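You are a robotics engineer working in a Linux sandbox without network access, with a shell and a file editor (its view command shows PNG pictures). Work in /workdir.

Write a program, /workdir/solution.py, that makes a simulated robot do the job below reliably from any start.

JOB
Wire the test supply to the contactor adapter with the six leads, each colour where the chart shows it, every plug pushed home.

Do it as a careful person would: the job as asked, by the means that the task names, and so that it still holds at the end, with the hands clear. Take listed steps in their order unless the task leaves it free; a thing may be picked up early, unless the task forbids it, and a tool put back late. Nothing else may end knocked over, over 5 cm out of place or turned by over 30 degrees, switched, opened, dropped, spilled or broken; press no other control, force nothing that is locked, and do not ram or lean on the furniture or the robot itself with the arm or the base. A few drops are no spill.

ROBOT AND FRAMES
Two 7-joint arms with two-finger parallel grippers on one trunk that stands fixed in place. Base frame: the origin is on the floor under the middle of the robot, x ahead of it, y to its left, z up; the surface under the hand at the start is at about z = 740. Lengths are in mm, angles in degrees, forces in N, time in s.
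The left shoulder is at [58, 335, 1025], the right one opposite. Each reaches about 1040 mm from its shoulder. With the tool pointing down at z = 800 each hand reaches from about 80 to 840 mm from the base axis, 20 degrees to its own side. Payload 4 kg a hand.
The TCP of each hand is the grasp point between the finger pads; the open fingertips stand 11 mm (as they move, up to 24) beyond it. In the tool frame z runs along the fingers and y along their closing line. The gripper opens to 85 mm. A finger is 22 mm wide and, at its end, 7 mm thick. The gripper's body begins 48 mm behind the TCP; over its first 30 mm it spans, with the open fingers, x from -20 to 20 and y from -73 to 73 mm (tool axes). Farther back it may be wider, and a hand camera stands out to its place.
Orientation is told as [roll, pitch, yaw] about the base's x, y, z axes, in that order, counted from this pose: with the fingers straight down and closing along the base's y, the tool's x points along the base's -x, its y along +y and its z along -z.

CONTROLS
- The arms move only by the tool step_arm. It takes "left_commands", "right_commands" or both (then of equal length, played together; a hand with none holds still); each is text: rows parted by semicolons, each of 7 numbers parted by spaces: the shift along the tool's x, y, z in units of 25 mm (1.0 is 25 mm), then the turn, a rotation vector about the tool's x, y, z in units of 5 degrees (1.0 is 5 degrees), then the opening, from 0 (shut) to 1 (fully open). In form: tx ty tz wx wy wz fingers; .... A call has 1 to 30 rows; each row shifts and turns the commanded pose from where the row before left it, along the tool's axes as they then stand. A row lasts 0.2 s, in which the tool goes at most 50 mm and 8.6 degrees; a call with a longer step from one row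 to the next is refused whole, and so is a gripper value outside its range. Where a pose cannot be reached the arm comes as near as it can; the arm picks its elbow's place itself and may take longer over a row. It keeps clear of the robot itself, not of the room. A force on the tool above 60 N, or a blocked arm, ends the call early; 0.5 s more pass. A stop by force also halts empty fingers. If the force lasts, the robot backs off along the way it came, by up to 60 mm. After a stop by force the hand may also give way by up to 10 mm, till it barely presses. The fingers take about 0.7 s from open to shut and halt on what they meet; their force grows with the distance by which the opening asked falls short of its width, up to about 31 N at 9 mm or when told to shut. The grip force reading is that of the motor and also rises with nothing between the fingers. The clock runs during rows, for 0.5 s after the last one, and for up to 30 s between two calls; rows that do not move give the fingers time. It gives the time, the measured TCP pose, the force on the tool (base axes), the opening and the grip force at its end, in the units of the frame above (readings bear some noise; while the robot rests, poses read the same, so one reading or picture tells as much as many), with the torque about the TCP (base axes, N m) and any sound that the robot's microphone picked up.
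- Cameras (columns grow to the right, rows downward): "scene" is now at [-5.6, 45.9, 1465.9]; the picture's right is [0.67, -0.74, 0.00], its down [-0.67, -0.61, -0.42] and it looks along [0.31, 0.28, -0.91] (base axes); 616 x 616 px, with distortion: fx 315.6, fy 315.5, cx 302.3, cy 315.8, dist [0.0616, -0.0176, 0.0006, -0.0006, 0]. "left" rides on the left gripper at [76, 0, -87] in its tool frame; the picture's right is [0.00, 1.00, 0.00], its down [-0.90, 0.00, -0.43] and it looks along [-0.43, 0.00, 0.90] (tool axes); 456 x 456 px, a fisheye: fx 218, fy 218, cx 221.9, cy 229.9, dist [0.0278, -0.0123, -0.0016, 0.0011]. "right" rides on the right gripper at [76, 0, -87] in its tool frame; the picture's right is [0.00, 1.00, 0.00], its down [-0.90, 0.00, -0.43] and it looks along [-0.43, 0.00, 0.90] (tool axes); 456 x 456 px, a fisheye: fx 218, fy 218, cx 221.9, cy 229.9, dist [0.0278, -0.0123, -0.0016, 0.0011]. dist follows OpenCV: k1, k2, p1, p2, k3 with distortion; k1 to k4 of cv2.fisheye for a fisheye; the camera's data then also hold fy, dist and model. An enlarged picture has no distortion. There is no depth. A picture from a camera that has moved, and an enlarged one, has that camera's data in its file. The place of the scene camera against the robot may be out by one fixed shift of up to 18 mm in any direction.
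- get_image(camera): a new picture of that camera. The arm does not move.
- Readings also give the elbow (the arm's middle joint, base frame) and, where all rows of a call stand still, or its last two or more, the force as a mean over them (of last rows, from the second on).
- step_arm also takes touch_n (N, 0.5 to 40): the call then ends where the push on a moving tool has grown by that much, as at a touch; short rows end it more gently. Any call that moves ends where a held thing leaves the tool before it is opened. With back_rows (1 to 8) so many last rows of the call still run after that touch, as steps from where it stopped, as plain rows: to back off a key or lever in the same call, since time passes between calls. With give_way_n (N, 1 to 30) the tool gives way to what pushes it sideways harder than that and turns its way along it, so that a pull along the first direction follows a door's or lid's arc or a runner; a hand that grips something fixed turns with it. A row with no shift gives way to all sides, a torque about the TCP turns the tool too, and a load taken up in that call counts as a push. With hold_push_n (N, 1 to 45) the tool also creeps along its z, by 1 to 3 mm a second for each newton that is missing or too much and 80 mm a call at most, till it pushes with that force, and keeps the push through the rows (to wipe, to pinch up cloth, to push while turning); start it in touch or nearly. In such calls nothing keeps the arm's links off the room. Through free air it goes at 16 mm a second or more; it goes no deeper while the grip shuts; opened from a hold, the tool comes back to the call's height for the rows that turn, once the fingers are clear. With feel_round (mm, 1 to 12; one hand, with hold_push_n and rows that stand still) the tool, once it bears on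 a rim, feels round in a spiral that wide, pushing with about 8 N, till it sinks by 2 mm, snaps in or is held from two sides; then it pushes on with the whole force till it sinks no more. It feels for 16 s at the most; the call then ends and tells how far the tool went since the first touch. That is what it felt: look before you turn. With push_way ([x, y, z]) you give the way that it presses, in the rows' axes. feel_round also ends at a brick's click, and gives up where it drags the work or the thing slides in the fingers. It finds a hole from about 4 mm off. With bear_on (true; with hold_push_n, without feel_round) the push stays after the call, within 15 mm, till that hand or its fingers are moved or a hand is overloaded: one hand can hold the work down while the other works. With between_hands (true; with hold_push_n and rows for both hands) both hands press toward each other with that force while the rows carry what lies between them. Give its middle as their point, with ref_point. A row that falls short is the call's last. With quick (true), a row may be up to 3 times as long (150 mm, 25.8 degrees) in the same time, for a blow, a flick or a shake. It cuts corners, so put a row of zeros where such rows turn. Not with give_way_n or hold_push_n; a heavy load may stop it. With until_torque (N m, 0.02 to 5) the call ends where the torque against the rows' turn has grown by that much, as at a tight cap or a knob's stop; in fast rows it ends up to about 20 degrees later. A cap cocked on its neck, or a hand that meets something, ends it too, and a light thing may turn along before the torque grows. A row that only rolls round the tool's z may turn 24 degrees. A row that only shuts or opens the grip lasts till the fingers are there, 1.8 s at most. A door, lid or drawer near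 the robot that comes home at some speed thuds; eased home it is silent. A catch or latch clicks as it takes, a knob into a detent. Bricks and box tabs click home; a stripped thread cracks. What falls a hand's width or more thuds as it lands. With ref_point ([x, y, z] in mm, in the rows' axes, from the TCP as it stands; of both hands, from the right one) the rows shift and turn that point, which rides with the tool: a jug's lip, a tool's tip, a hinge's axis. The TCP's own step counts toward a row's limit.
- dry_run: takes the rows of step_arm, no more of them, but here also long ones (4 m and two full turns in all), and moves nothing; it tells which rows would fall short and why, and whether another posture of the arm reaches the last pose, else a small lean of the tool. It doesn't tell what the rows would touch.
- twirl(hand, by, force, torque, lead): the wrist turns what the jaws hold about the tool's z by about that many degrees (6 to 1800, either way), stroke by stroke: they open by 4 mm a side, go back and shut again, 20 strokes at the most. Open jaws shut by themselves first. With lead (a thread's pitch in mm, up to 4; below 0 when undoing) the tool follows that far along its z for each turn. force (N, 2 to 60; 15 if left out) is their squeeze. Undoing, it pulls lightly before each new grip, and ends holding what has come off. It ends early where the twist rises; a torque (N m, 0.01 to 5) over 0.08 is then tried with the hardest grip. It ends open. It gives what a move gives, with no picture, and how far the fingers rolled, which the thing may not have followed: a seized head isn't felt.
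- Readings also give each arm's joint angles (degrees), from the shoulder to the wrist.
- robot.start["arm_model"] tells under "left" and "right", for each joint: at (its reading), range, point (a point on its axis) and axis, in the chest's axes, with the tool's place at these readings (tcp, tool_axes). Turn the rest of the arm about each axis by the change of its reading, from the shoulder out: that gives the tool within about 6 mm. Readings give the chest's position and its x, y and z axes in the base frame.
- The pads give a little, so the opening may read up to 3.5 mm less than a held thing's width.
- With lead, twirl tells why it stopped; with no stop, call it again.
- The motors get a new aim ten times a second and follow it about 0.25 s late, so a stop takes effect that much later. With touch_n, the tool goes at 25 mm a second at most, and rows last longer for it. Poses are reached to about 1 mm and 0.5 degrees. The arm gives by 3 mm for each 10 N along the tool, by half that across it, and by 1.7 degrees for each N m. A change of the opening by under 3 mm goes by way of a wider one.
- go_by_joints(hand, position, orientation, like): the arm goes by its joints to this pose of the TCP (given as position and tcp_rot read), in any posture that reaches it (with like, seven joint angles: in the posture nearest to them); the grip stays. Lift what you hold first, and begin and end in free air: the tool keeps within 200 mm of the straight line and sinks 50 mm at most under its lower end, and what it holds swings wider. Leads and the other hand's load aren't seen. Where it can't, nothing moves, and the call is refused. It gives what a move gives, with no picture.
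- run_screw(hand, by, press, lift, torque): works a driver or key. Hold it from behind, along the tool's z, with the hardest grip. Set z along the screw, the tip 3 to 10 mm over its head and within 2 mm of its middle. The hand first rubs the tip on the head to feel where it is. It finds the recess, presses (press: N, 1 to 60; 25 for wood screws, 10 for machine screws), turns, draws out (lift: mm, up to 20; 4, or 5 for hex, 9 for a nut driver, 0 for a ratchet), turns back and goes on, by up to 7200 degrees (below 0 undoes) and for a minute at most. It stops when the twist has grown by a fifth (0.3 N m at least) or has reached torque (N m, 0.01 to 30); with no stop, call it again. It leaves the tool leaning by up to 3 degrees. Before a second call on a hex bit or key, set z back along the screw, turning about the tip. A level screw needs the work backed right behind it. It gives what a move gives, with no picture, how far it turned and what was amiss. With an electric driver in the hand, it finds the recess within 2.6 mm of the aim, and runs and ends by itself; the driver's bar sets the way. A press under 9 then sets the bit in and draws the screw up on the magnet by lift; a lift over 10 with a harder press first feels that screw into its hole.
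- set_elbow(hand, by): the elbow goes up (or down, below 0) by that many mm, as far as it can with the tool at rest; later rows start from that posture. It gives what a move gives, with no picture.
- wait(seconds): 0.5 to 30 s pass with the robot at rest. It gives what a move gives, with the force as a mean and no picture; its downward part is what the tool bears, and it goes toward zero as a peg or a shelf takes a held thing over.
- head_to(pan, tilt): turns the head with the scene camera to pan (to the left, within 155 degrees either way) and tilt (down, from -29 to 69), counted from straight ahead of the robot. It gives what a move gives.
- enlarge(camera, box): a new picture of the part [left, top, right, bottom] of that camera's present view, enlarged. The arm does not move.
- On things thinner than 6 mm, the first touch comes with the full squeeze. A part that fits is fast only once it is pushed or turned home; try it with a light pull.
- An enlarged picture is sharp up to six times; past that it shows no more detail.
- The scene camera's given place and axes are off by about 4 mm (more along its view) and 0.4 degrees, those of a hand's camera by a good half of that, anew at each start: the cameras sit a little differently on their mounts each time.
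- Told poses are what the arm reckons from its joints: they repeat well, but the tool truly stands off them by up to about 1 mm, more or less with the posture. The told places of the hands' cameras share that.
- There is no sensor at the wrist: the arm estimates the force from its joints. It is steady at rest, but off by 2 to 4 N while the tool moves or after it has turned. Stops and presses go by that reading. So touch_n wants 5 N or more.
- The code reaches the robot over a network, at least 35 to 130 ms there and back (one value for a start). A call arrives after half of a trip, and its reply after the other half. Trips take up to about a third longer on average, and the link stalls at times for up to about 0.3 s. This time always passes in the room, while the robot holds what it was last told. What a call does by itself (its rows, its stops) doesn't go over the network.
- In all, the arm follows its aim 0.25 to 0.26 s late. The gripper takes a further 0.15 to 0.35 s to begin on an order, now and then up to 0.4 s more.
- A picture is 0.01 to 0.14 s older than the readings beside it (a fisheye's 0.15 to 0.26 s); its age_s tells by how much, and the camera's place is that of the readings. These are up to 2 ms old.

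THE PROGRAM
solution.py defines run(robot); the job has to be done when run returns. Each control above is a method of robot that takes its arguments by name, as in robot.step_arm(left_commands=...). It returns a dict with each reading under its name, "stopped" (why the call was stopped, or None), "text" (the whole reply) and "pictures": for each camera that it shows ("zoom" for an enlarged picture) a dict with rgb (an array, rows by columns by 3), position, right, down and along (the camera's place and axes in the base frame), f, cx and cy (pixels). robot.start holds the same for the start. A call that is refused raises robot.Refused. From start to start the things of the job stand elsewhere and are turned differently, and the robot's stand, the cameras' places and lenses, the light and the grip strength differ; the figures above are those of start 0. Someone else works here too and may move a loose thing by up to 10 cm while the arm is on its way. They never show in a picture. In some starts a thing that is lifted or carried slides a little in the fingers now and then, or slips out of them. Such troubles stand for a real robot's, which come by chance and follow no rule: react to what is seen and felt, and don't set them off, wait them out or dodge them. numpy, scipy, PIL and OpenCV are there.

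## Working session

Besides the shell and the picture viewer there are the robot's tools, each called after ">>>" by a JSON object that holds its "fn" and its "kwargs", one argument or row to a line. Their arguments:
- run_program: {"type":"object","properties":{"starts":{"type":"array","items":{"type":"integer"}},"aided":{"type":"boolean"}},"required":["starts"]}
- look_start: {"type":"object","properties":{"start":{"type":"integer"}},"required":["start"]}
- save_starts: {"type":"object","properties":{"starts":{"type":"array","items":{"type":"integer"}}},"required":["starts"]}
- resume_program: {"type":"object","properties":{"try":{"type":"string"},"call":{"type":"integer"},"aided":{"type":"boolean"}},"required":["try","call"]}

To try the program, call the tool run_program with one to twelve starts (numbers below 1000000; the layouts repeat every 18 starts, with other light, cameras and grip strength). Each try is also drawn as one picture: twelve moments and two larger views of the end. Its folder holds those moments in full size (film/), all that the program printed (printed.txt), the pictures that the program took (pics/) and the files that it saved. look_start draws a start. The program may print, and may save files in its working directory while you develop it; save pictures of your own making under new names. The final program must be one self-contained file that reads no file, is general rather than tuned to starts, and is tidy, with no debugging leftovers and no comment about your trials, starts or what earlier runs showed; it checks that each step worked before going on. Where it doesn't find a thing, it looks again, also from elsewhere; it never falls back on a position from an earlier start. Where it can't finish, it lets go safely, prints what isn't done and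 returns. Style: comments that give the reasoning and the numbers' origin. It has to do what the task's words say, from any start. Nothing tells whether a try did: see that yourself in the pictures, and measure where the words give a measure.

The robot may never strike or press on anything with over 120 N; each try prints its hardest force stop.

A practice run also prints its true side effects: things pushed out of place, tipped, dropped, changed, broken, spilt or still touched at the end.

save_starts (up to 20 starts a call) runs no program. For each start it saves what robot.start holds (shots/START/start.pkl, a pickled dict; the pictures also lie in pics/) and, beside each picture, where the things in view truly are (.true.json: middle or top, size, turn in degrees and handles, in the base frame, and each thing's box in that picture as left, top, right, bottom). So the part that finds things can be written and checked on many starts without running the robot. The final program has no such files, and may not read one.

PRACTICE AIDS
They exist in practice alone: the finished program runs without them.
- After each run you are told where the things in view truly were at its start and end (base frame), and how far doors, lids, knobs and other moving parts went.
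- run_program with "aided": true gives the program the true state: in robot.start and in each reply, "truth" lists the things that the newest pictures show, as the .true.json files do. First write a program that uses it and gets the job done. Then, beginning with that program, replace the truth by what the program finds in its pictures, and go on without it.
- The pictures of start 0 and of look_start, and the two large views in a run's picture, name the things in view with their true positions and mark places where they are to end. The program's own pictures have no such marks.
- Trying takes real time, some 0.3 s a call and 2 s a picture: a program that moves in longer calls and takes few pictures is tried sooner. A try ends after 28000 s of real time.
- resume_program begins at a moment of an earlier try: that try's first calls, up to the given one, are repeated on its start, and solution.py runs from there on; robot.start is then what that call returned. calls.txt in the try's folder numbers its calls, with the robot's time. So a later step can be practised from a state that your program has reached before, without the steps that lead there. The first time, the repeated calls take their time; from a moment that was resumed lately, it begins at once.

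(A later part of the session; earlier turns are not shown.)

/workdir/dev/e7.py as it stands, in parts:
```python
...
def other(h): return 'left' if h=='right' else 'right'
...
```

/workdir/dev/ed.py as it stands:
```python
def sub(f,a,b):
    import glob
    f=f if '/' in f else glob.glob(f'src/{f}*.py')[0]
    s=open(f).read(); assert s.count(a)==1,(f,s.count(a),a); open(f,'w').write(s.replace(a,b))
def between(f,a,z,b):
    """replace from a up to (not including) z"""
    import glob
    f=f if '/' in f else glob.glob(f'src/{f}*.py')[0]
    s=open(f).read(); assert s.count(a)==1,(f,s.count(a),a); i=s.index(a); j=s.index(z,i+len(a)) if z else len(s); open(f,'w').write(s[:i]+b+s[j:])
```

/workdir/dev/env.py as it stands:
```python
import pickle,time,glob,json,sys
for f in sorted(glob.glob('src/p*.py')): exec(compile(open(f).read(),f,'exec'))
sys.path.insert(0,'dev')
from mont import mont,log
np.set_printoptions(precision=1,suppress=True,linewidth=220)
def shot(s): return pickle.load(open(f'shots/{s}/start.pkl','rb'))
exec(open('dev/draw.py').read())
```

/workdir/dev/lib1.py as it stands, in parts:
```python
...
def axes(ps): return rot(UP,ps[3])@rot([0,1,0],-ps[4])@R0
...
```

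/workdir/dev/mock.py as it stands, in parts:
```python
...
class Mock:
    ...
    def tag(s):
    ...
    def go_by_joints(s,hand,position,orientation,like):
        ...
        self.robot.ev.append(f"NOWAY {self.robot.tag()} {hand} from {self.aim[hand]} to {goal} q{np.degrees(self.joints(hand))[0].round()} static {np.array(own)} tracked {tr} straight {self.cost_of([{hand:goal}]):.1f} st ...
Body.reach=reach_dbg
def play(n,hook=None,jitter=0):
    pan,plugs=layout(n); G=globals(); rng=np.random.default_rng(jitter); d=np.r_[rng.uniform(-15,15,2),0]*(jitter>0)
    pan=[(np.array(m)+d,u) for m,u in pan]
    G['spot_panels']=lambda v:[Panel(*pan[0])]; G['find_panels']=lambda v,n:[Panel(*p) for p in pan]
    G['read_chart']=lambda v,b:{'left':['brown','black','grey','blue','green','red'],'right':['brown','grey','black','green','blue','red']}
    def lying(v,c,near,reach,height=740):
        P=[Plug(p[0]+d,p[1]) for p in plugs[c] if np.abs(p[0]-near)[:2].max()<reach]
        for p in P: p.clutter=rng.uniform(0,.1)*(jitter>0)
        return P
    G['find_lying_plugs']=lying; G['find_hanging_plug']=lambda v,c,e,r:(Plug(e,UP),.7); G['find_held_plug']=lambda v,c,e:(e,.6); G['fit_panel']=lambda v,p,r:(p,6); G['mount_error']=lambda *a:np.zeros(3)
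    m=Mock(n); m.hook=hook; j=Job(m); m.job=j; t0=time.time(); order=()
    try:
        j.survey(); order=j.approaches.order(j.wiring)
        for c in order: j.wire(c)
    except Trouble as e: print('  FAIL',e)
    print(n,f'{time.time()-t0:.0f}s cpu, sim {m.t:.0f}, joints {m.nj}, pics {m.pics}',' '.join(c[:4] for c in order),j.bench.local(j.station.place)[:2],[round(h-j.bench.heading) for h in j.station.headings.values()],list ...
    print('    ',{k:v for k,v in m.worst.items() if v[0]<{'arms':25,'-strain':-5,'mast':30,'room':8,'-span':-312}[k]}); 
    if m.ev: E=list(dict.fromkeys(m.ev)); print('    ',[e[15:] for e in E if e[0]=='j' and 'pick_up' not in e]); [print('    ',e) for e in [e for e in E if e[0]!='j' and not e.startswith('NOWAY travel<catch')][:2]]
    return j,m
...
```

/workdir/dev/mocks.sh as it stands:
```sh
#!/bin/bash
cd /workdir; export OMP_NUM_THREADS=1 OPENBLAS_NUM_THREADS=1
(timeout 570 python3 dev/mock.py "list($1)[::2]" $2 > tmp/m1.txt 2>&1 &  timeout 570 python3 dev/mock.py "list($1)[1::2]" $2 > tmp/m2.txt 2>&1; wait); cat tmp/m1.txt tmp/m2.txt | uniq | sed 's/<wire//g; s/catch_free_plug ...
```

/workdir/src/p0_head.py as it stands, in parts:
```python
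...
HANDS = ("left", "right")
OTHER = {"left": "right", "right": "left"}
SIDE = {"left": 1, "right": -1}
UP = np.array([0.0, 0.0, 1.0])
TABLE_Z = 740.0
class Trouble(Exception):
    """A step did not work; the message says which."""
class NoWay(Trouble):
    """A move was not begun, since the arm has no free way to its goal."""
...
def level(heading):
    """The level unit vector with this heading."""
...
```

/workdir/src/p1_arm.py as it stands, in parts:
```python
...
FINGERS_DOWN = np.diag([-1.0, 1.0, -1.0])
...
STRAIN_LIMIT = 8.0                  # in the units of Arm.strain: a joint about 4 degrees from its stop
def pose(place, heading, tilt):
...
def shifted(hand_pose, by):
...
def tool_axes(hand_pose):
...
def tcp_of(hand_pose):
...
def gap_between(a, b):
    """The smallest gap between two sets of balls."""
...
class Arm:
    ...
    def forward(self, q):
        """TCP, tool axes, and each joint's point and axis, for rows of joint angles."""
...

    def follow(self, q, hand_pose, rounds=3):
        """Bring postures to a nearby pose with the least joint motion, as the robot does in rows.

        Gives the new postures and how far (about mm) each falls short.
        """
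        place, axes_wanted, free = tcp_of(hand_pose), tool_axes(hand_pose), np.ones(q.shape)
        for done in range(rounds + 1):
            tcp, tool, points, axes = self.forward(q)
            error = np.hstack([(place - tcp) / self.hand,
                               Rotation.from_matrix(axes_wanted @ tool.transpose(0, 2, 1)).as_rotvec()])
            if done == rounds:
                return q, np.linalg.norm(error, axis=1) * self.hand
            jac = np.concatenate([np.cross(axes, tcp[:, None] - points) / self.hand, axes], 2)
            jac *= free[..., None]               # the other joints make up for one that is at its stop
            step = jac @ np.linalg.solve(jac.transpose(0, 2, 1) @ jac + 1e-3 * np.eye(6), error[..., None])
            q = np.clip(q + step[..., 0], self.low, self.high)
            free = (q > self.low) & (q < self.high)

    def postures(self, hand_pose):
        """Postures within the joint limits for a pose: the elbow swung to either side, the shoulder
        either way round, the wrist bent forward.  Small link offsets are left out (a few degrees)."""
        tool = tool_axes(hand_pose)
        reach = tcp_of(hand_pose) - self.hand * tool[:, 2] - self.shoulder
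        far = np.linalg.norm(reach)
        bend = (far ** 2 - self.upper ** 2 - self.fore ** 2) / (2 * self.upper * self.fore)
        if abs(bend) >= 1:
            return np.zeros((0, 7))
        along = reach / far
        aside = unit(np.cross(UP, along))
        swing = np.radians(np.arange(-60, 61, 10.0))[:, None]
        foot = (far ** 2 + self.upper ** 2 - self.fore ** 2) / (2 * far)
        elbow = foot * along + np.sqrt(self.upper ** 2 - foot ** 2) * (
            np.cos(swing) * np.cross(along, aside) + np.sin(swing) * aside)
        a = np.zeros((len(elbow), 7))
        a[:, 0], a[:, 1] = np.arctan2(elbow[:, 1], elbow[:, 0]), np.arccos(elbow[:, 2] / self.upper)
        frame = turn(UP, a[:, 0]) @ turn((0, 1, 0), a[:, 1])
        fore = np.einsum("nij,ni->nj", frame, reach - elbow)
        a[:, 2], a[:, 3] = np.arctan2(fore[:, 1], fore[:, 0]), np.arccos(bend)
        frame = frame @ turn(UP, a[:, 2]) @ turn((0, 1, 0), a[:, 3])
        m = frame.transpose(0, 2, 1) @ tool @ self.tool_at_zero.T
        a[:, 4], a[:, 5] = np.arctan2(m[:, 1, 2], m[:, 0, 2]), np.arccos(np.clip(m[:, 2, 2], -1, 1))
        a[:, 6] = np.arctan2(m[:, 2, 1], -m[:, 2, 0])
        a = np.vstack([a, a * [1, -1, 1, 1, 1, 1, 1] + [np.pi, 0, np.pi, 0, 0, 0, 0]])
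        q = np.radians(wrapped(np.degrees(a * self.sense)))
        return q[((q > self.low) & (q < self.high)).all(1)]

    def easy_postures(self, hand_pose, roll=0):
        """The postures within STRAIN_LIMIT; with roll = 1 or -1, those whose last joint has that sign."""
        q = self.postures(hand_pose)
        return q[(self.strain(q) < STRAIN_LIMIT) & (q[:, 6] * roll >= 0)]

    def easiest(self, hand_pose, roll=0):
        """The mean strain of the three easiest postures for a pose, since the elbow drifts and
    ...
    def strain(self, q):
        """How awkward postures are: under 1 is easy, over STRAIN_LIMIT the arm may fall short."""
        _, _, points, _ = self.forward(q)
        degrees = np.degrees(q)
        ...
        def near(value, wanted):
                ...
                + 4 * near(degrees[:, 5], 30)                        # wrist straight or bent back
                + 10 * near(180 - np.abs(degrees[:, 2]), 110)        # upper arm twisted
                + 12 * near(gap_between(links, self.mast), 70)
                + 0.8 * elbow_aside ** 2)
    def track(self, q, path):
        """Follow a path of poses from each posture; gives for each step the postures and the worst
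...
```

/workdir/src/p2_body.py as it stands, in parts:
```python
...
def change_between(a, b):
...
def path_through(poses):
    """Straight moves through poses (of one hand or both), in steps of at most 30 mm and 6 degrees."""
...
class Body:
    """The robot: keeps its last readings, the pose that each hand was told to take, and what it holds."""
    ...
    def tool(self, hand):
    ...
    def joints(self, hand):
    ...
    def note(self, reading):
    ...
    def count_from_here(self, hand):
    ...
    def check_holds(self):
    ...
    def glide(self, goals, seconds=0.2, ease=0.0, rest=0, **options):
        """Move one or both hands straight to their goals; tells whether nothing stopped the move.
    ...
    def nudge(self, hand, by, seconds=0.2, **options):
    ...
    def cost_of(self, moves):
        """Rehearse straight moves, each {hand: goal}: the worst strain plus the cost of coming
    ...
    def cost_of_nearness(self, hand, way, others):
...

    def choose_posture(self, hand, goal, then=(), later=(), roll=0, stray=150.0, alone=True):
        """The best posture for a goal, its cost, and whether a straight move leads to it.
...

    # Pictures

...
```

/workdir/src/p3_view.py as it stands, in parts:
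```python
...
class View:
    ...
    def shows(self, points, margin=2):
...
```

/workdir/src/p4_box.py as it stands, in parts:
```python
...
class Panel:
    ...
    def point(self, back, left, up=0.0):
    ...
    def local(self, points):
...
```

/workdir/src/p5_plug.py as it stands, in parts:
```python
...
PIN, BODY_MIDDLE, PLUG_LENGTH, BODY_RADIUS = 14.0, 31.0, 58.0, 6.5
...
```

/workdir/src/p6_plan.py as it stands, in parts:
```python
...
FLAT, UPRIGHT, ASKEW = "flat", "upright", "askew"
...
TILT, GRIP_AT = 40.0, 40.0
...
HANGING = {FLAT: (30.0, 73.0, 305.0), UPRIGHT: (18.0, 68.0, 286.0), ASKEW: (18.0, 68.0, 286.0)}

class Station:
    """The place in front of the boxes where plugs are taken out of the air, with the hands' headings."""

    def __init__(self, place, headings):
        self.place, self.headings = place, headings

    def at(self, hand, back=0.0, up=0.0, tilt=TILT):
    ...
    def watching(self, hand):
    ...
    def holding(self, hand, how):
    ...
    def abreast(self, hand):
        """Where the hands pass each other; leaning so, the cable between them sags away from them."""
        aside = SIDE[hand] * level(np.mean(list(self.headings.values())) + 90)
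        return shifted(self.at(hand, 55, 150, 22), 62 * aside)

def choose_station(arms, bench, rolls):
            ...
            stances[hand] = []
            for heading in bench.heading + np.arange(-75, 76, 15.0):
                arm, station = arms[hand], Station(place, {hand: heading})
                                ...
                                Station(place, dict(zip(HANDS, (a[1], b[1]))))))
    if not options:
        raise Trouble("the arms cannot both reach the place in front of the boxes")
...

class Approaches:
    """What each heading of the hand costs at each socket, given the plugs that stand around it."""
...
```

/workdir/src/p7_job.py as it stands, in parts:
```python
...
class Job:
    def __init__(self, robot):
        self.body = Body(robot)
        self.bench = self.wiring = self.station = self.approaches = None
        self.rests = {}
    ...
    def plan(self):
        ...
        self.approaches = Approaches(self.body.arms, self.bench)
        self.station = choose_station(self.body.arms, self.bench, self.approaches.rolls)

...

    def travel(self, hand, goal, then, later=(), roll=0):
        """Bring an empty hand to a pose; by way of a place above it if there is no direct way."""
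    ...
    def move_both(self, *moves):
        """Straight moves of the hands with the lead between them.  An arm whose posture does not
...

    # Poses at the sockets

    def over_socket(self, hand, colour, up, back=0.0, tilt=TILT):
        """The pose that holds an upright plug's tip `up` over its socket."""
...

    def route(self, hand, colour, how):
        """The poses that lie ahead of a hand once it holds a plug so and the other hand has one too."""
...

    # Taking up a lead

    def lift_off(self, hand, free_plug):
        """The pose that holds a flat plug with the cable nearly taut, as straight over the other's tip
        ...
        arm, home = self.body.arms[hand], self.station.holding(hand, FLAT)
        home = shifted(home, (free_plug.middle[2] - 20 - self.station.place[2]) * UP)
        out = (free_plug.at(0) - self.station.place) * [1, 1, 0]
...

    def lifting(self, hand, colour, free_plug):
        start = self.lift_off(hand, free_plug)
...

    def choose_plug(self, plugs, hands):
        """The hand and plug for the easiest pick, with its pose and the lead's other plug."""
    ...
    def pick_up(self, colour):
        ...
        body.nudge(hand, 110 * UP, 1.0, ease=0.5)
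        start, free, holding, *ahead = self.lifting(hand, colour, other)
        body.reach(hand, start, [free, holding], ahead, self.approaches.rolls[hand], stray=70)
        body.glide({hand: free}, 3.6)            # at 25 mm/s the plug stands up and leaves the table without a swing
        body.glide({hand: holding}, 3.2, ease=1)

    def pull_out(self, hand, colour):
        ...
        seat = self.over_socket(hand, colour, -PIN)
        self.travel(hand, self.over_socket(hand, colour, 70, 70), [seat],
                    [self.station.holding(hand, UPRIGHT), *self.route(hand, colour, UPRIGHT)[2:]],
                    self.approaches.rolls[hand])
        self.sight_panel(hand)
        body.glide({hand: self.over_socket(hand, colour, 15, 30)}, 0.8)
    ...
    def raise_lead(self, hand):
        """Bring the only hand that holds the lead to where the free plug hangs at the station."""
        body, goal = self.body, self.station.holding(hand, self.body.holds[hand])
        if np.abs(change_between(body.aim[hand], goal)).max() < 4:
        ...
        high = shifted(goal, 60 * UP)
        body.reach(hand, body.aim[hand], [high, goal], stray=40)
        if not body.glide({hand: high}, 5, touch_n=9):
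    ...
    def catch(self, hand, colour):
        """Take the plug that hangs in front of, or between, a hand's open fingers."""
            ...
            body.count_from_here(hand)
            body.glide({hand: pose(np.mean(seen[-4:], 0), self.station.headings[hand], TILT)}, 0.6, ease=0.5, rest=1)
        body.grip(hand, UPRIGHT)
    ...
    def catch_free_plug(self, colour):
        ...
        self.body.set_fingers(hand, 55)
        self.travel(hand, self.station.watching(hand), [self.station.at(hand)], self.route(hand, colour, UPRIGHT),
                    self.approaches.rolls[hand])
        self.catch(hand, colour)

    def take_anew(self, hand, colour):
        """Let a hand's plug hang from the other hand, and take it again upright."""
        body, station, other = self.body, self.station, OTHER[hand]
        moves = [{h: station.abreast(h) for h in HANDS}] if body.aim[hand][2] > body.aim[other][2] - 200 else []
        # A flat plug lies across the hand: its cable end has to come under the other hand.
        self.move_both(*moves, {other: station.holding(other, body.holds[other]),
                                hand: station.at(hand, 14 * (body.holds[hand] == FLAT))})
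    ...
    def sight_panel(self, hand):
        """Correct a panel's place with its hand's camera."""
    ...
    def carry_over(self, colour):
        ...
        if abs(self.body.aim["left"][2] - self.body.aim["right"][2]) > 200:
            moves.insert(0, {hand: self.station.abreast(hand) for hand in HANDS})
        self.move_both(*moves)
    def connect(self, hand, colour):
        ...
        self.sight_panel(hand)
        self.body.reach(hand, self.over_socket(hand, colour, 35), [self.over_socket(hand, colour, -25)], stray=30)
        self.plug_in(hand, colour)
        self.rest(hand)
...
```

```bash
cd /workdir && python3 - <<'EOF'
exec(open('dev/ed.py').read())
sub('p1','''        """The postures within STRAIN_LIMIT; with roll = 1 or -1, those whose last joint has that sign."""
        q = self.postures(hand_pose)
        return q[(self.strain(q) < STRAIN_LIMIT) & (q[:, 6] * roll >= 0)]
''','''        """The postures within STRAIN_LIMIT; with roll = 1 or -1, those with the hand rolled that way."""
        q = self.postures(hand_pose)
        return q[(self.strain(q) < STRAIN_LIMIT) & (self.roll(q) * roll >= 0)]

    @staticmethod
    def roll(q):
        """How far the hand is rolled against the upper arm."""
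        return q[..., 4] + q[..., 6]

    def elbow_swings(self, q, hand_pose):
        """The postures met by swinging the elbow either way with the hand at rest: (steps, 2, joints)."""
        q, ways, chain = np.vstack([q, q]), None, []
        for _ in range(22):
            q, _ = self.follow(q, hand_pose)
            chain.append(q)
            idle = np.linalg.svd(self.jacobian(*self.forward(q)))[0][..., -1]
            ways = idle * ([[1], [-1]] if ways is None else np.sign(np.sum(idle * ways, 1))[:, None])
            q = np.clip(q + 0.14 * ways, self.low, self.high)
        return np.array(chain)
''')
sub('p1','''            jac = np.concatenate([np.cross(axes, tcp[:, None] - points) / self.hand, axes], 2)
            jac *= free[..., None]               # the other joints make up for one that is at its stop
''','''            jac = self.jacobian(tcp, tool, points, axes) * free[..., None]   # a joint at its stop drops out
''')
sub('p1','''    def follow(self''','''    def jacobian(self, tcp, _, points, axes):
        """For each joint, how it shifts (in hand lengths) and turns the tool."""
        return np.concatenate([np.cross(axes, tcp[:, None] - points) / self.hand, axes], 2)

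    def follow(self''')
between('p2','    def choose_posture','    # Pictures','''    def others(self, hand):
        """Balls that fill the rest of the robot."""
        return np.vstack([self.arms[OTHER[hand]].balls(self.joints(OTHER[hand]))[0], self.arms[hand].mast])

    def choose_posture(self, hand, goal, then=(), roll=0, stray=150.0):
        """The best posture for a goal, its cost, and whether a straight move leads to it.

        It has to be easy for the straight moves `then`, and must be reached without coming near
        anything or going more than `stray` off the straight line.
        """
        arm, now, others = self.arms[hand], self.joints(hand), self.others(hand)
        q = np.vstack([arm.track(now, path_through([self.aim[hand], goal]))[0][-1], arm.easy_postures(goal, roll)])
        q, _ = arm.follow(q, goal, 6)
        trail, strain = arm.track(q, path_through([goal, *then]))
        cost, effort = strain[-1] + STRAIN_LIMIT * (arm.roll(q) * roll < 0), 0.8 + 0.3 * np.abs(q - now).max(1)
        effort[0] = 0
        line = np.linspace(tcp_of(self.aim[hand]), tcp_of(goal), 20)

        def rank(i):
            return cost[i] + effort[i] + 100 * (cost[i] >= STRAIN_LIMIT)

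        best = None
        for i in sorted(range(len(q)), key=rank):
            if best is not None and rank(i) >= rank(best):
                break
            if i == 0:
                cost[i] = max(cost[i], self.cost_of([{hand: goal}]))
            else:
                way = np.linspace(now[0], q[i], 20)
                cost[i] += (self.cost_of_nearness(hand, way, others)
                            + max(0, np.linalg.norm(arm.forward(way)[0] - line, axis=1).max() - stray) / 5)
            cost[i] += max(0, 45 - gap_between(arm.balls(trail[:, i]), others).min()) / 8
            best = i if best is None else min(best, i, key=rank)
        return q[best], cost[best], best == 0

    def by_joints(self, hand, goal, q):
        orientation = Rotation.from_matrix(tool_axes(goal) @ FINGERS_DOWN).as_euler("xyz", degrees=True)
        try:
            self.note(self.robot.go_by_joints(hand=hand, position=tcp_of(goal).tolist(),
                                              orientation=orientation.tolist(), like=np.degrees(q).tolist()))
        except self.robot.Refused as refusal:
            raise NoWay(f"the {hand} arm refused a move: {refusal}") from None
        self.count_from_here(hand)
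        self.check_holds()
        if np.abs(change_between(self.aim[hand], goal)).max() > 4:
            raise Trouble(f"the {hand} arm stopped on its way")
        self.aim[hand], self.told[hand] = goal, (tcp_of(goal), tool_axes(goal))

    def reach(self, hand, goal, then=(), roll=0, stray=150.0):
        """Go to a pose, straight or by joints, in a posture that suits the moves to follow."""
        q, cost, straight = self.choose_posture(hand, goal, then, roll, stray)
        if cost >= STRAIN_LIMIT:
            raise NoWay(f"the {hand} arm has no free way to its goal")
        if straight:
            self.glide({hand: goal}, ease=0.3)
        else:
            self.by_joints(hand, goal, q)

    def swing_elbow(self, hand, goals):
        """With the hand at rest, put the elbow where straight moves through the goals are easiest."""
        arm, here = self.arms[hand], self.aim[hand]
        chain = arm.elbow_swings(self.joints(hand), here)
        q = chain.reshape(-1, 7)
        gaps = gap_between(arm.balls(q), self.others(hand))
        strain = arm.track(q, path_through([here, *goals]))[1]
        on_the_way = (strain[0] + np.maximum(0, min(45, gaps[0]) - gaps) / 4).reshape(-1, 2)
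        cost = (np.maximum(np.maximum.accumulate(on_the_way), strain[-1].reshape(-1, 2))
                + 0.1 * np.arange(len(chain))[:, None])
        steps, way = np.unravel_index(cost.argmin(), cost.shape)
        if cost.min() < cost[0, 0] - 1:
            for step in [*range(6, steps - 1, 6), steps]:      # in short moves the hand stays within 10 mm
                self.by_joints(hand, here, chain[step, way])

    def prepare(self, *moves):
        """Make sure that straight moves, each {hand: goal}, will go well."""
        if self.cost_of(moves) > STRAIN_LIMIT / 2:
            for hand in set().union(*moves):
                self.swing_elbow(hand, [goals[hand] for goals in moves if hand in goals])
            if self.cost_of(moves) > 1.5 * STRAIN_LIMIT:
                raise NoWay("the arms have no free way to their goals")

''')
sub('p2','for hand in set().union(*moves):','for hand in sorted(set().union(*moves)):')
between('p7','    def travel(','    # Poses at the sockets','''    def travel(self, hand, goal, then, roll=0):
        """Bring an empty hand to a pose; by way of a place above it if there is no direct way."""
        body = self.body
        try:
            body.reach(hand, goal, then, roll)
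        except NoWay:
            halfway = change_between(goal, self.rests[hand]) / 2
            vias = [goal + halfway * [1, 1, 1, 0, 1], shifted(goal, 120 * UP), goal + halfway, self.rests[hand]]
            costs = [body.choose_posture(hand, via, [goal, *then], roll)[1] for via in vias]
            body.reach(hand, vias[np.argmin(costs)], [goal, *then] if min(costs) < STRAIN_LIMIT else (), roll)
            body.reach(hand, goal, then, roll)

    def carry(self, *moves):
        """Straight moves of the hands that hold the lead."""
        for goals in moves:
            self.body.prepare(goals)
            self.body.glide(goals, ease=0.5)

''')
between('p7','    def route(','    # Taking up a lead','')
between('p7','    def lifting(','    def choose_plug','')
sub('p7','''        start, free, holding, *ahead = self.lifting(hand, colour, other)
        body.reach(hand, start, [free, holding], ahead, self.approaches.rolls[hand], stray=70)
        body.glide({hand: free}, 3.6)            # at 25 mm/s the plug stands up and leaves the table without a swing
        body.glide({hand: holding}, 3.2, ease=1)
''','''        start, holding = self.lift_off(hand, other), self.station.holding(hand, FLAT)
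        body.reach(hand, start, [shifted(start, 90 * UP)], self.approaches.rolls[hand], stray=70)
        body.nudge(hand, 90 * UP, 3.6)           # at 25 mm/s the plug stands up and leaves the table without a swing
        body.prepare({hand: holding})
        body.glide({hand: holding}, 3.2, ease=1)
''')
between('p7','''        self.travel(hand, self.over_socket(hand, colour, 70, 70), [seat],''','''        self.sight_panel(hand)''','''        self.travel(hand, self.over_socket(hand, colour, 70, 70), [seat], self.approaches.rolls[hand])
''')
sub('p7','body.reach(hand, body.aim[hand], [high, goal], stray=40)','body.prepare({hand: high}, {hand: goal})')
between('p7','''        self.travel(hand, self.station.watching(hand)''','''        self.catch(hand, colour)''','''        self.travel(hand, self.station.watching(hand), [self.station.at(hand)], self.approaches.rolls[hand])
''')
s=open('src/p7_job.py').read().replace('self.move_both(','self.carry('); open('src/p7_job.py','w').write(s)
sub('p7','''        self.body.reach(hand, self.over_socket(hand, colour, 35), [self.over_socket(hand, colour, -25)], stray=30)
''','''        near = {hand: self.over_socket(hand, colour, 35)}
        self.body.prepare(near, {hand: self.over_socket(hand, colour, -PIN)})
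        self.body.glide(near, ease=0.5)
''')
between('p6','''            for heading in bench.heading + np.arange(-75''','''    if not options:''','''            for heading in bench.heading - SIDE[hand] * np.arange(-10, 71, 10.0):
                arm, station = arms[hand], Station(place, bench.axes[1], {hand: heading})
                poses = [station.at(hand), station.abreast(hand), station.holding(hand, UPRIGHT),
                         station.holding(hand, FLAT)]
                strains, balls = zip(*(arm.easiest(p, rolls[hand]) for p in poses))
                stances[hand].append((max(strains) + ((heading - bench.heading) / 60) ** 2,
                                      heading, balls[0], np.vstack(balls[2:])))
        for a, b in itertools.product(*stances.values()):
            if 25 < b[1] - a[1] < 110 and max(a[0], b[0]) < STRAIN_LIMIT:
                gap = min(gap_between(a[2], b[3]), gap_between(a[3], b[2]))
                options.append((a[0] + b[0] + max(0, 60 - gap) / 8 + (left / 120) ** 2 - back / 100,
                                Station(place, bench.axes[1], dict(zip(HANDS, (a[1], b[1]))))))
''')
sub('p6','''    def __init__(self, place, headings):
        self.place, self.headings = place, headings''','''    def __init__(self, place, left, headings):
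        self.place, self.left, self.headings = place, left, headings''')
sub('p6','''        aside = SIDE[hand] * level(np.mean(list(self.headings.values())) + 90)
        return shifted(self.at(hand, 55, 150, 22), 62 * aside)''','''        return shifted(self.at(hand, 55, 150, 22), 68 * SIDE[hand] * self.left)''')
sub('dev/mock.py','Body.reach=reach_dbg','''Body.reach=reach_dbg
_prep=Body.prepare
def prep_dbg(self,*moves):
    try: return _prep(self,*moves)
    except NoWay:
        self.robot.ev.append(f"NOPREP {self.robot.tag()} {self.cost_of(moves):.0f} "+' '.join(f"{h} {self.aim[h]}>{moves[-1][h]} q{np.degrees(self.joints(h))[0].round()} {self.arms[h].track(self.joints(h),path_through([self.aim[h]]+[m[h] for m in moves]))[1][-1]}" for h in moves[0])); raise
Body.prepare=prep_dbg''')
sub('dev/mock.py',"print('    ',[e[15:] for e in E if e[0]=='j' and 'pick_up' not in e]);","")
sub('dev/mock.py',"print('    ',{k:v for k,v in m.worst.items() if v[0]<{'arms':25,'-strain':-5,'mast':30,'room':8,'-span':-312}[k]}); ","W={k:v for k,v in m.worst.items() if v[0]<{'arms':25,'-strain':-5,'mast':30,'room':8,'-span':-312}[k]}; W and print('    ',W)")
EOF
time dev/mocks.sh "range(18)"
```

```text
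0 16s cpu, sim 506, joints 20, pics 95 blac brow grey red gree blue [-110.  -50.] [-60, 40] [-1, 1]
2 12s cpu, sim 482, joints 14, pics 95 blac grey red brow gree blue [-110.    0.] [-30, 30] [-1, 1]
4 12s cpu, sim 480, joints 15, pics 93 blac grey brow red gree blue [-110.    0.] [-30, 30] [-1, 1]
6 13s cpu, sim 480, joints 14, pics 95 blac grey red brow gree blue [-110.    0.] [-30, 30] [-1, 1]
8 12s cpu, sim 484, joints 15, pics 94 blac grey brow red gree blue [-110.    0.] [-30, 30] [-1, 1]
10 13s cpu, sim 474, joints 13, pics 93 blac grey brow red gree blue [-110.    0.] [-30, 30] [-1, 1]
     {arms: (23.4, rest<connect:grey)}
12 13s cpu, sim 487, joints 17, pics 93 blac grey brow red gree blue [-110.    0.] [-20, 30] [-1, 1]
grey lead: the arms have no free way to their goals
  FAIL the grey lead could not be wired
14 7s cpu, sim 162, joints 14, pics 24 blac grey brow red gree blue [-110.   -0.] [-40, 20] [1, 1]
     NOPREP carry<take_anew:grey 25 right [366.3 -94.3 962.   20.   22. ]>[ 354.1  -30.8 1098.    20.    18. ] q[ -16.   49. -108.  122.   69.   82.   88.] [2.] left [375.9  95.9 962.  -40.   22. ]>[407.3   1.5 812.  -40.   40. ] q[156. -59.  62. 125.  70.  85. 110.] [24.9]
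black lead: the arms have no free way to their goals
  FAIL the black lead could not be wired
16 5s cpu, sim 75, joints 9, pics 9 blac grey brow red gree blue [-110.   -0.] [-30, 30] [1, 1]
     {-span: (-317.2, carry<take_anew:black)}
     NOPREP carry<take_anew:black 34 left [400.4  85.  962.  -30.   22. ]>[ 389.1   23.5 1098.   -30.    18. ] q[-23.  22. -78. 118.  44.  44. 131.] [0.3] right [ 400.4 -106.   962.    30.    22. ]>[435.9 -17.5 812.   30.   40. ] q[159. -63.  61. 123.  74.  93. 101.] [34.1]
1 12s cpu, sim 483, joints 16, pics 94 blac grey brow red gree blue [-110.  -50.] [-30, 30] [-1, 1]
     {arms: (9.7, rest<connect:grey)}
3 15s cpu, sim 503, joints 16, pics 95 blac grey red brow gree blue [-110.   -0.] [-60, 40] [-1, 1]
     {-strain: (-8.0, withdraw<rest<connect:grey)}
5 13s cpu, sim 487, joints 15, pics 95 blac grey brow red gree blue [-110.    0.] [-30, 20] [-1, 1]
7 13s cpu, sim 470, joints 13, pics 93 blac grey red brow gree blue [-110.    0.] [-30, 20] [-1, 1]
     {-strain: (-5.4, travel<cfp:grey), mast: (25.2, travel<cfp:grey)}
9 14s cpu, sim 478, joints 12, pics 95 blac grey brow red gree blue [-110.    0.] [-30, 30] [-1, 1]
black lead: the left arm has no free way to its goal
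  FAIL the black lead could not be wired
11 11s cpu, sim 58, joints 3, pics 6 blac grey brow gree blue red [-110.   -0.] [-30, 20] [1, 1]
13 16s cpu, sim 544, joints 37, pics 95 blac grey brow gree blue red [-110.   -0.] [-20, 20] [1, 1]
15 14s cpu, sim 488, joints 10, pics 93 blac grey red brow gree blue [-110.    0.] [-30, 20] [-1, 1]
17 11s cpu, sim 489, joints 15, pics 93 blac grey red brow gree blue [-110.    0.] [-20, 30] [-1, 1]
real	1m59.978s
user	3m42.041s
sys	0m0.778s
```

```bash
cd /workdir && python3 - <<'EOF'
exec(open('dev/ed.py').read())
between('p6','class Station:','class Approaches','''class Stance:
    """One hand's poses at the station: the place in front of the boxes where plugs are taken out
    of the air.  It has one heading for that, and one for holding the lead up for the other hand."""

    def __init__(self, station, outward, low_heading, high_heading):
        def at(heading, back, up, tilt):
            return pose(station - back * level(heading) + up * UP, heading, tilt)

        self.catching = at(low_heading, 0, 0, TILT)
        self.watching = at(low_heading, 32, 35, TILT)
        self.holding = {how: at(high_heading, ahead, below, tilt) for how, (tilt, ahead, below) in HANGING.items()}
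        # Where the hands pass each other; leaning so, the cable between them sags away from them.
        self.abreast = shifted(at(low_heading, 55, 150, 22), 68 * outward)


def choose_station(arms, bench, rolls):
    """The station and both hands' stances, such that the arms are at ease and keep clear of each other."""
    options = []
    for left in (-100, -50, 0, 50, 100):
        station, stances = bench.point(-110, left, 27), {hand: [] for hand in HANDS}
        for hand, swing in itertools.product(HANDS, np.arange(-20, 71, 10.0)):
            arm, roll, outward = arms[hand], rolls[hand], SIDE[hand] * bench.axes[1]
            heading = bench.heading - SIDE[hand] * swing
            stance = Stance(station, outward, heading, heading)
            q = arm.easy_postures(stance.abreast, roll)
            if len(q) < 5:
                continue
            trail, strain = arm.track(q, path_through([stance.abreast, stance.catching]))
            low = arm.balls(trail[-1, [strain[-1].argmin()]])[0]
            for more in (0, 12, 24):
                stance = Stance(station, outward, heading, heading - SIDE[hand] * more)
                strains, high = zip(*(arm.easiest(stance.holding[how], roll) for how in (FLAT, UPRIGHT)))
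                cost = np.sort(strain[-1])[:5].mean() + max(strains) + (swing / 60) ** 2 + more / 40
                if cost < 2 * STRAIN_LIMIT:
                    stances[hand].append((cost, stance, low, np.vstack(high)))
        for a, b in itertools.product(*stances.values()):
            gap = min(gap_between(a[2], b[3]), gap_between(a[3], b[2]))
            options.append((a[0] + b[0] + max(0, 65 - gap) / 8 + (left / 120) ** 2, station, a[1], b[1]))
    if not options:
        raise Trouble("the arms cannot both reach the place in front of the boxes")
    _, station, *stances = min(options, key=lambda option: option[0])
    return station, dict(zip(HANDS, stances))


''')
s=open('src/p7_job.py').read()
for a,b in [('self.station = choose_station','self.station, self.stances = choose_station'),('self.station = self.approaches = None','self.station = self.stances = self.approaches = None'),
 ('self.station.holding(hand, FLAT)','self.stances[hand].holding[FLAT]'),('self.station.place','self.station'),
 ('self.station.holding(hand, self.body.holds[hand])','self.stances[hand].holding[self.body.holds[hand]]'),
 ('self.station.headings[hand], TILT)','*self.stances[hand].catching[3:])'),
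 ('self.station.watching(hand), [self.station.at(hand)]','self.stances[hand].watching, [self.stances[hand].catching]'),
 ('self.station.abreast(hand)','self.stances[hand].abreast'),
 ('body, station, other = self.body, self.station, OTHER[hand]','body, stances, other = self.body, self.stances, OTHER[hand]'),
 ('station.abreast(h)','stances[h].abreast'),
 ('''        self.carry(*moves, {other: station.holding(other, body.holds[other]),
                                hand: station.at(hand, 14 * (body.holds[hand] == FLAT))})''','''        low = stances[hand].catching
        self.carry(*moves, {other: stances[other].holding[body.holds[other]],
                            hand: shifted(low, -14 * (body.holds[hand] == FLAT) * level(low[3]))})'''),
 ('''        low = self.station.at(hand, 60, TABLE_Z + 42 - self.station[2], 0)
''','''        heading = self.stances[hand].catching[3]
        low = pose([*(self.station - 60 * level(heading))[:2], TABLE_Z + 42], heading, 0)
''')]:
    assert a in s,a; s=s.replace(a,b)
open('src/p7_job.py','w').write(s)
sub('dev/mock.py','j.bench.local(j.station.place)[:2],[round(h-j.bench.heading) for h in j.station.headings.values()]','j.bench.local(j.station)[:2],[(round(t.catching[3]-j.bench.heading),round(t.holding[FLAT][3]-j.bench.heading)) for t in j.stances.values()]')
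sub('dev/mock.py'," and not e.startswith('NOWAY travel<catch')"," and (fail or not e.startswith('NOWAY travel<catch'))")
sub('dev/mock.py',"t0=time.time(); order=()","t0=time.time(); order=(); fail=0")
sub('dev/mock.py',"print('  FAIL',e)","print('  FAIL',e); fail=1")
EOF
grep -n "station" src/p7_job.py | grep "station\.[a-z]"; time dev/mocks.sh "range(18)"
```

```text
0 17s cpu, sim 506, joints 20, pics 95 blac brow grey red gree blue [-110.  -50.] [(-60, -60), (30, 42)] [-1, 1]
2 15s cpu, sim 480, joints 13, pics 95 blac grey red brow gree blue [-110.    0.] [(-30, -30), (20, 20)] [-1, 1]
4 16s cpu, sim 482, joints 15, pics 93 blac grey brow red gree blue [-110.    0.] [(-30, -30), (20, 20)] [-1, 1]
6 16s cpu, sim 480, joints 13, pics 95 blac grey red brow gree blue [-110.    0.] [(-30, -30), (20, 20)] [-1, 1]
8 15s cpu, sim 480, joints 15, pics 94 blac grey brow red gree blue [-110.    0.] [(-30, -30), (20, 20)] [-1, 1]
10 16s cpu, sim 482, joints 12, pics 93 blac grey brow red gree blue [-110.    0.] [(-30, -30), (20, 20)] [-1, 1]
     {room: (4.9, travel<cfp:green)}
12 15s cpu, sim 487, joints 17, pics 93 blac grey brow red gree blue [-110.    0.] [(-20, -20), (30, 30)] [-1, 1]
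black lead: the arms have no free way to their goals
  FAIL the black lead could not be wired
14 7s cpu, sim 61, joints 4, pics 9 blac grey brow red gree blue [-110.   -0.] [(-20, -20), (30, 42)] [1, 1]
     NOPREP carry<take_anew:black 22 left [366.3  79.3 962.  -20.   22. ]>[ 354.1   15.8 1098.   -20.    18. ] q[ -12.   49. -106.  120.   70.   82.   87.] [1.9] right [ 370.4 -103.   962.    30.    22. ]>[405.9 -14.5 812.   30.   40. ] q[120.  -2.  82. 126.   9.  33. 165.] [21.9]
16 17s cpu, sim 585, joints 53, pics 95 blac grey brow red gree blue [-110.   -0.] [(-20, -32), (20, 32)] [1, 1]
1 14s cpu, sim 483, joints 16, pics 94 blac grey brow red gree blue [-110.  -50.] [(-30, -30), (30, 30)] [-1, 1]
     {arms: (9.7, rest<connect:grey)}
3 17s cpu, sim 501, joints 15, pics 95 blac grey red brow gree blue [-110.   -0.] [(-60, -60), (30, 42)] [-1, 1]
     {-strain: (-8.0, withdraw<rest<connect:grey)}
5 16s cpu, sim 482, joints 15, pics 95 blac grey brow red gree blue [-110.   50.] [(-30, -30), (20, 20)] [-1, 1]
7 15s cpu, sim 475, joints 13, pics 93 blac grey red brow gree blue [-110.   50.] [(-30, -30), (20, 20)] [-1, 1]
9 18s cpu, sim 488, joints 12, pics 95 blac grey brow red gree blue [-110.    0.] [(-30, -30), (20, 20)] [-1, 1]
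11 18s cpu, sim 557, joints 41, pics 95 blac grey brow gree blue red [-110.   -0.] [(-20, -20), (20, 20)] [1, 1]
13 17s cpu, sim 544, joints 37, pics 95 blac grey brow gree blue red [-110.   -0.] [(-20, -20), (20, 20)] [1, 1]
15 15s cpu, sim 476, joints 11, pics 93 blac grey red brow gree blue [-110.   50.] [(-30, -30), (20, 20)] [-1, 1]
17 16s cpu, sim 482, joints 16, pics 93 blac grey red brow gree blue [-110.    0.] [(-20, -20), (20, 20)] [-1, 1]
real	2m25.845s
user	4m38.029s
sys	0m0.654s
```

```bash
cd /workdir && python3 - <<'EOF'
exec(open('dev/ed.py').read())
sub('p1','''        a = np.vstack([a, a * [1, -1, 1, 1, 1, 1, 1] + [np.pi, 0, np.pi, 0, 0, 0, 0]])
''','''        twisted = np.abs(a[:, 2]) > np.radians(100)
        a[twisted, :3] = a[twisted, :3] * [1, -1, 1] + [np.pi, 0, np.pi]
''')
sub('p1','''the elbow swung to either side, the shoulder
        either way round, the wrist bent forward.''','''the elbow swung to either side, the upper
        arm untwisted, the wrist bent forward.''')
sub('p6','if len(q) < 5:','if len(q) < 7:')
sub('p6','np.sort(strain[-1])[:5].mean()','np.sort(strain[-1])[:7].mean()')
sub('p6','for more in (0, 12, 24):','for more in (0, 12, 24, 36):')
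EOF
time dev/mocks.sh "[14,16,11,13,0,3,12,5]"
```

```text
14 20s cpu, sim 573, joints 49, pics 95 blac grey brow red gree blue [-110.   -0.] [(0, -36), (-10, 26)] [1, 1]
     {arms: (-12.2, carry<take_anew:black)}
black lead: the arms have no free way to their goals
  FAIL the black lead could not be wired
11 7s cpu, sim 70, joints 7, pics 9 blac grey brow gree blue red [-110.  -50.] [(0, -36), (10, 34)] [1, 1]
     {arms: (16.0, carry<take_anew:black), -span: (-315.0, carry<take_anew:black)}
     NOWAY travel<cfp:black left from [ 383.6  434.  1170.  -163.1    0. ] to [489.5 -56.  847.    0.   40. ] q[25.  4. 48. 78. -3. 99.  5.] static [0. 0.] tracked 0.0005160695249454512 straight 131.8 strain [88.6]
     NOPREP carry<take_anew:black 13 left [466.5  12.  962.    0.   22. ]>[ 466.5  -16.  1098.   -36.    18. ] q[ 12.  32. -54.  97.  52.  62.  95.] [0.4] right [ 467.3 -133.6  962.    10.    22. ]>[507.7 -58.4 812.   10.   40. ] q[160. -67.  64. 115.  80. 102.  91.] [13.]
0 16s cpu, sim 511, joints 21, pics 95 blac brow grey red gree blue [-110.  -50.] [(-70, -70), (40, 40)] [-1, 1]
12 15s cpu, sim 485, joints 15, pics 93 blac grey brow red gree blue [-110.   50.] [(-20, -20), (20, 20)] [-1, 1]
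grey lead: the arms have no free way to their goals
  FAIL the grey lead could not be wired
16 9s cpu, sim 144, joints 9, pics 24 blac grey brow red gree blue [-110.  -50.] [(-20, -56), (-20, 16)] [1, 1]
     {arms: (-4.4, carry<carry_over:black), -span: (-313.6, carry<take_anew:grey)}
     NOWAY travel<cfp:black left from [ 385.2  429.5 1170.  -163.8    0. ] to [417.9 -49.6 847.  -20.   40. ] q[26.  4. 48. 78. -3. 99.  5.] static [0.1 0.1] tracked 0.033646874836545666 straight 50.7 strain [28.]
     NOWAY travel<cfp:grey right from [ 377.8 -450.5 1170.  -199.9    0. ] to [417.9 -49.6 847.  -20.   40. ] q[33.  5. 60. 79. -4. 99.  7.] static [0. 0.] tracked 0.00075298820598017 straight 45.2 strain [3.8]
black lead: the arms have no free way to their goals
  FAIL the black lead could not be wired
13 7s cpu, sim 69, joints 7, pics 9 blac grey brow gree blue red [-110.  -50.] [(0, -36), (10, 34)] [1, 1]
     {arms: (15.5, carry<take_anew:black), -span: (-313.9, carry<take_anew:black)}
     NOWAY travel<cfp:black left from [ 382.4  437.5 1170.  -162.4    0. ] to [496.5 -52.5 847.    0.   40. ] q[24.  4. 47. 78. -3. 99.  5.] static [0. 0.] tracked 0.0005151097843099544 straight 115.1 strain [72.3]
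     NOPREP carry<take_anew:black 13 left [473.5  15.5 962.    0.   22. ]>[ 473.5  -12.5 1098.   -36.    18. ] q[ 12.  32. -54.  96.  52.  62.  96.] [0.4] right [ 474.3 -130.1  962.    10.    22. ]>[514.7 -54.9 812.   10.   40. ] q[162. -69.  63. 114.  82. 104.  91.] [12.8]
3 15s cpu, sim 503, joints 16, pics 95 blac grey red brow gree blue [-110.   -0.] [(-60, -60), (40, 40)] [-1, 1]
     {-strain: (-8.0, withdraw<rest<connect:grey)}
5 15s cpu, sim 482, joints 15, pics 95 blac grey brow red gree blue [-110.   50.] [(-30, -30), (20, 20)] [-1, 1]
real	0m59.659s
user	1m45.655s
sys	0m0.723s
```

```bash
cd /workdir && python3 - <<'EOF'
exec(open('dev/ed.py').read())
sub('p1','''        twisted = np.abs(a[:, 2]) > np.radians(100)
        a[twisted, :3] = a[twisted, :3] * [1, -1, 1] + [np.pi, 0, np.pi]
''','')
sub('p1','''the elbow swung to either side, the upper
        arm untwisted, the wrist bent forward.''','''the elbow swung to either side, shoulder
        and wrist bent forward.''')
sub('p1','''                + 10 * near(180 - np.abs(degrees[:, 2]), 110)        # upper arm twisted
''','''                + 1.5 * near(degrees[:, 1], 10)                      # shoulder likewise
''')
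sub('p6','if len(q) < 7:','if len(q) < 5:')
sub('p6','np.sort(strain[-1])[:7].mean()','np.sort(strain[-1])[:5].mean()')
sub('p6','at(low_heading, 55, 150, 22)','at((low_heading + high_heading) / 2, 55, 150, 22)')
between('p6','''        for hand, swing in itertools.product(HANDS''','''    if not options:''','''        for hand, swing, more in itertools.product(HANDS, range(0, 71, 10), (0, 15)):
            arm, roll, heading = arms[hand], rolls[hand], bench.heading - SIDE[hand] * swing
            stance = Stance(station, SIDE[hand] * bench.axes[1], heading, heading - SIDE[hand] * more)
            strains, balls = zip(*(arm.easiest(p, roll) for p in (
                stance.watching, stance.abreast, stance.holding[FLAT], stance.holding[UPRIGHT])))
            if max(strains) < STRAIN_LIMIT:
                # On the way down the wrist comes near to straight, which no single pose shows.
                down = arm.track(arm.easy_postures(stance.abreast, roll),
                                 path_through([stance.abreast, stance.catching]))[1][-1]
                cost = np.sort(down)[:5].mean() + max(strains) + (swing / 60) ** 2 + more / 40
                stances[hand].append((cost, stance, balls[0], balls[1], np.vstack(balls[2:])))
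        for a, b in itertools.product(*stances.values()):
            gap = min(gap_between(mine, yours) for mine, yours in zip(a[2:], b[:1:-1]))
            options.append((a[0] + b[0] + max(0, 65 - gap) / 8 + (left / 120) ** 2, station, a[1], b[1]))
''')
EOF
time dev/mocks.sh "[14,16,11,13,0,3,12,5]"
```

```text
black lead: the arms have no free way to their goals
  FAIL the black lead could not be wired
14 7s cpu, sim 70, joints 5, pics 9 blac grey brow red gree blue [-110.   -0.] [(-20, -20), (20, 20)] [1, 1]
     NOWAY travel<cfp:black left from [ 384.1  432.5 1170.  -163.3    0. ] to [387.9   3.4 847.  -20.   40. ] q[45.  6. 72. 79. -6. 99. 10.] static [0.1 0. ] tracked 0.08052575162152921 straight 79.7 strain [43.1]
     NOPREP carry<take_anew:black 48 left [366.3  79.3 962.  -20.   22. ]>[ 354.1   15.8 1098.   -20.    18. ] q[-18.  19. -80. 120.  46.  48. 112.] [0.2] right [366.3 -94.3 962.   20.   22. ]>[404.8 -12.3 812.   20.   40. ] q[ -84.   -6. -121.  122.    2.   34.  161.] [48.4]
11 16s cpu, sim 527, joints 26, pics 95 blac grey brow gree blue red [-110.   -0.] [(-20, -20), (20, 20)] [1, 1]
0 16s cpu, sim 511, joints 24, pics 95 blac brow grey red gree blue [-110.  -50.] [(-60, -60), (30, 45)] [-1, 1]
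     {arms: (0.1, catch<take_anew:brown), -span: (-314.5, carry<take_anew:brown)}
12 13s cpu, sim 480, joints 16, pics 93 blac grey brow red gree blue [-110.    0.] [(-20, -20), (30, 30)] [-1, 1]
16 16s cpu, sim 537, joints 34, pics 95 blac grey brow red gree blue [-110.   -0.] [(-30, -30), (20, 20)] [1, 1]
     {-span: (-317.2, carry<take_anew:green)}
13 16s cpu, sim 521, joints 25, pics 95 blac grey brow gree blue red [-110.   -0.] [(-20, -20), (20, 20)] [1, 1]
3 13s cpu, sim 489, joints 19, pics 95 blac grey red brow gree blue [-110.  -50.] [(-70, -70), (20, 20)] [-1, 1]
     {-strain: (-7.9, withdraw<rest<connect:grey)}
5 15s cpu, sim 497, joints 15, pics 95 blac grey brow red gree blue [-110.    0.] [(-30, -30), (20, 20)] [-1, 1]
real	1m0.454s
user	1m51.134s
sys	0m0.525s
```

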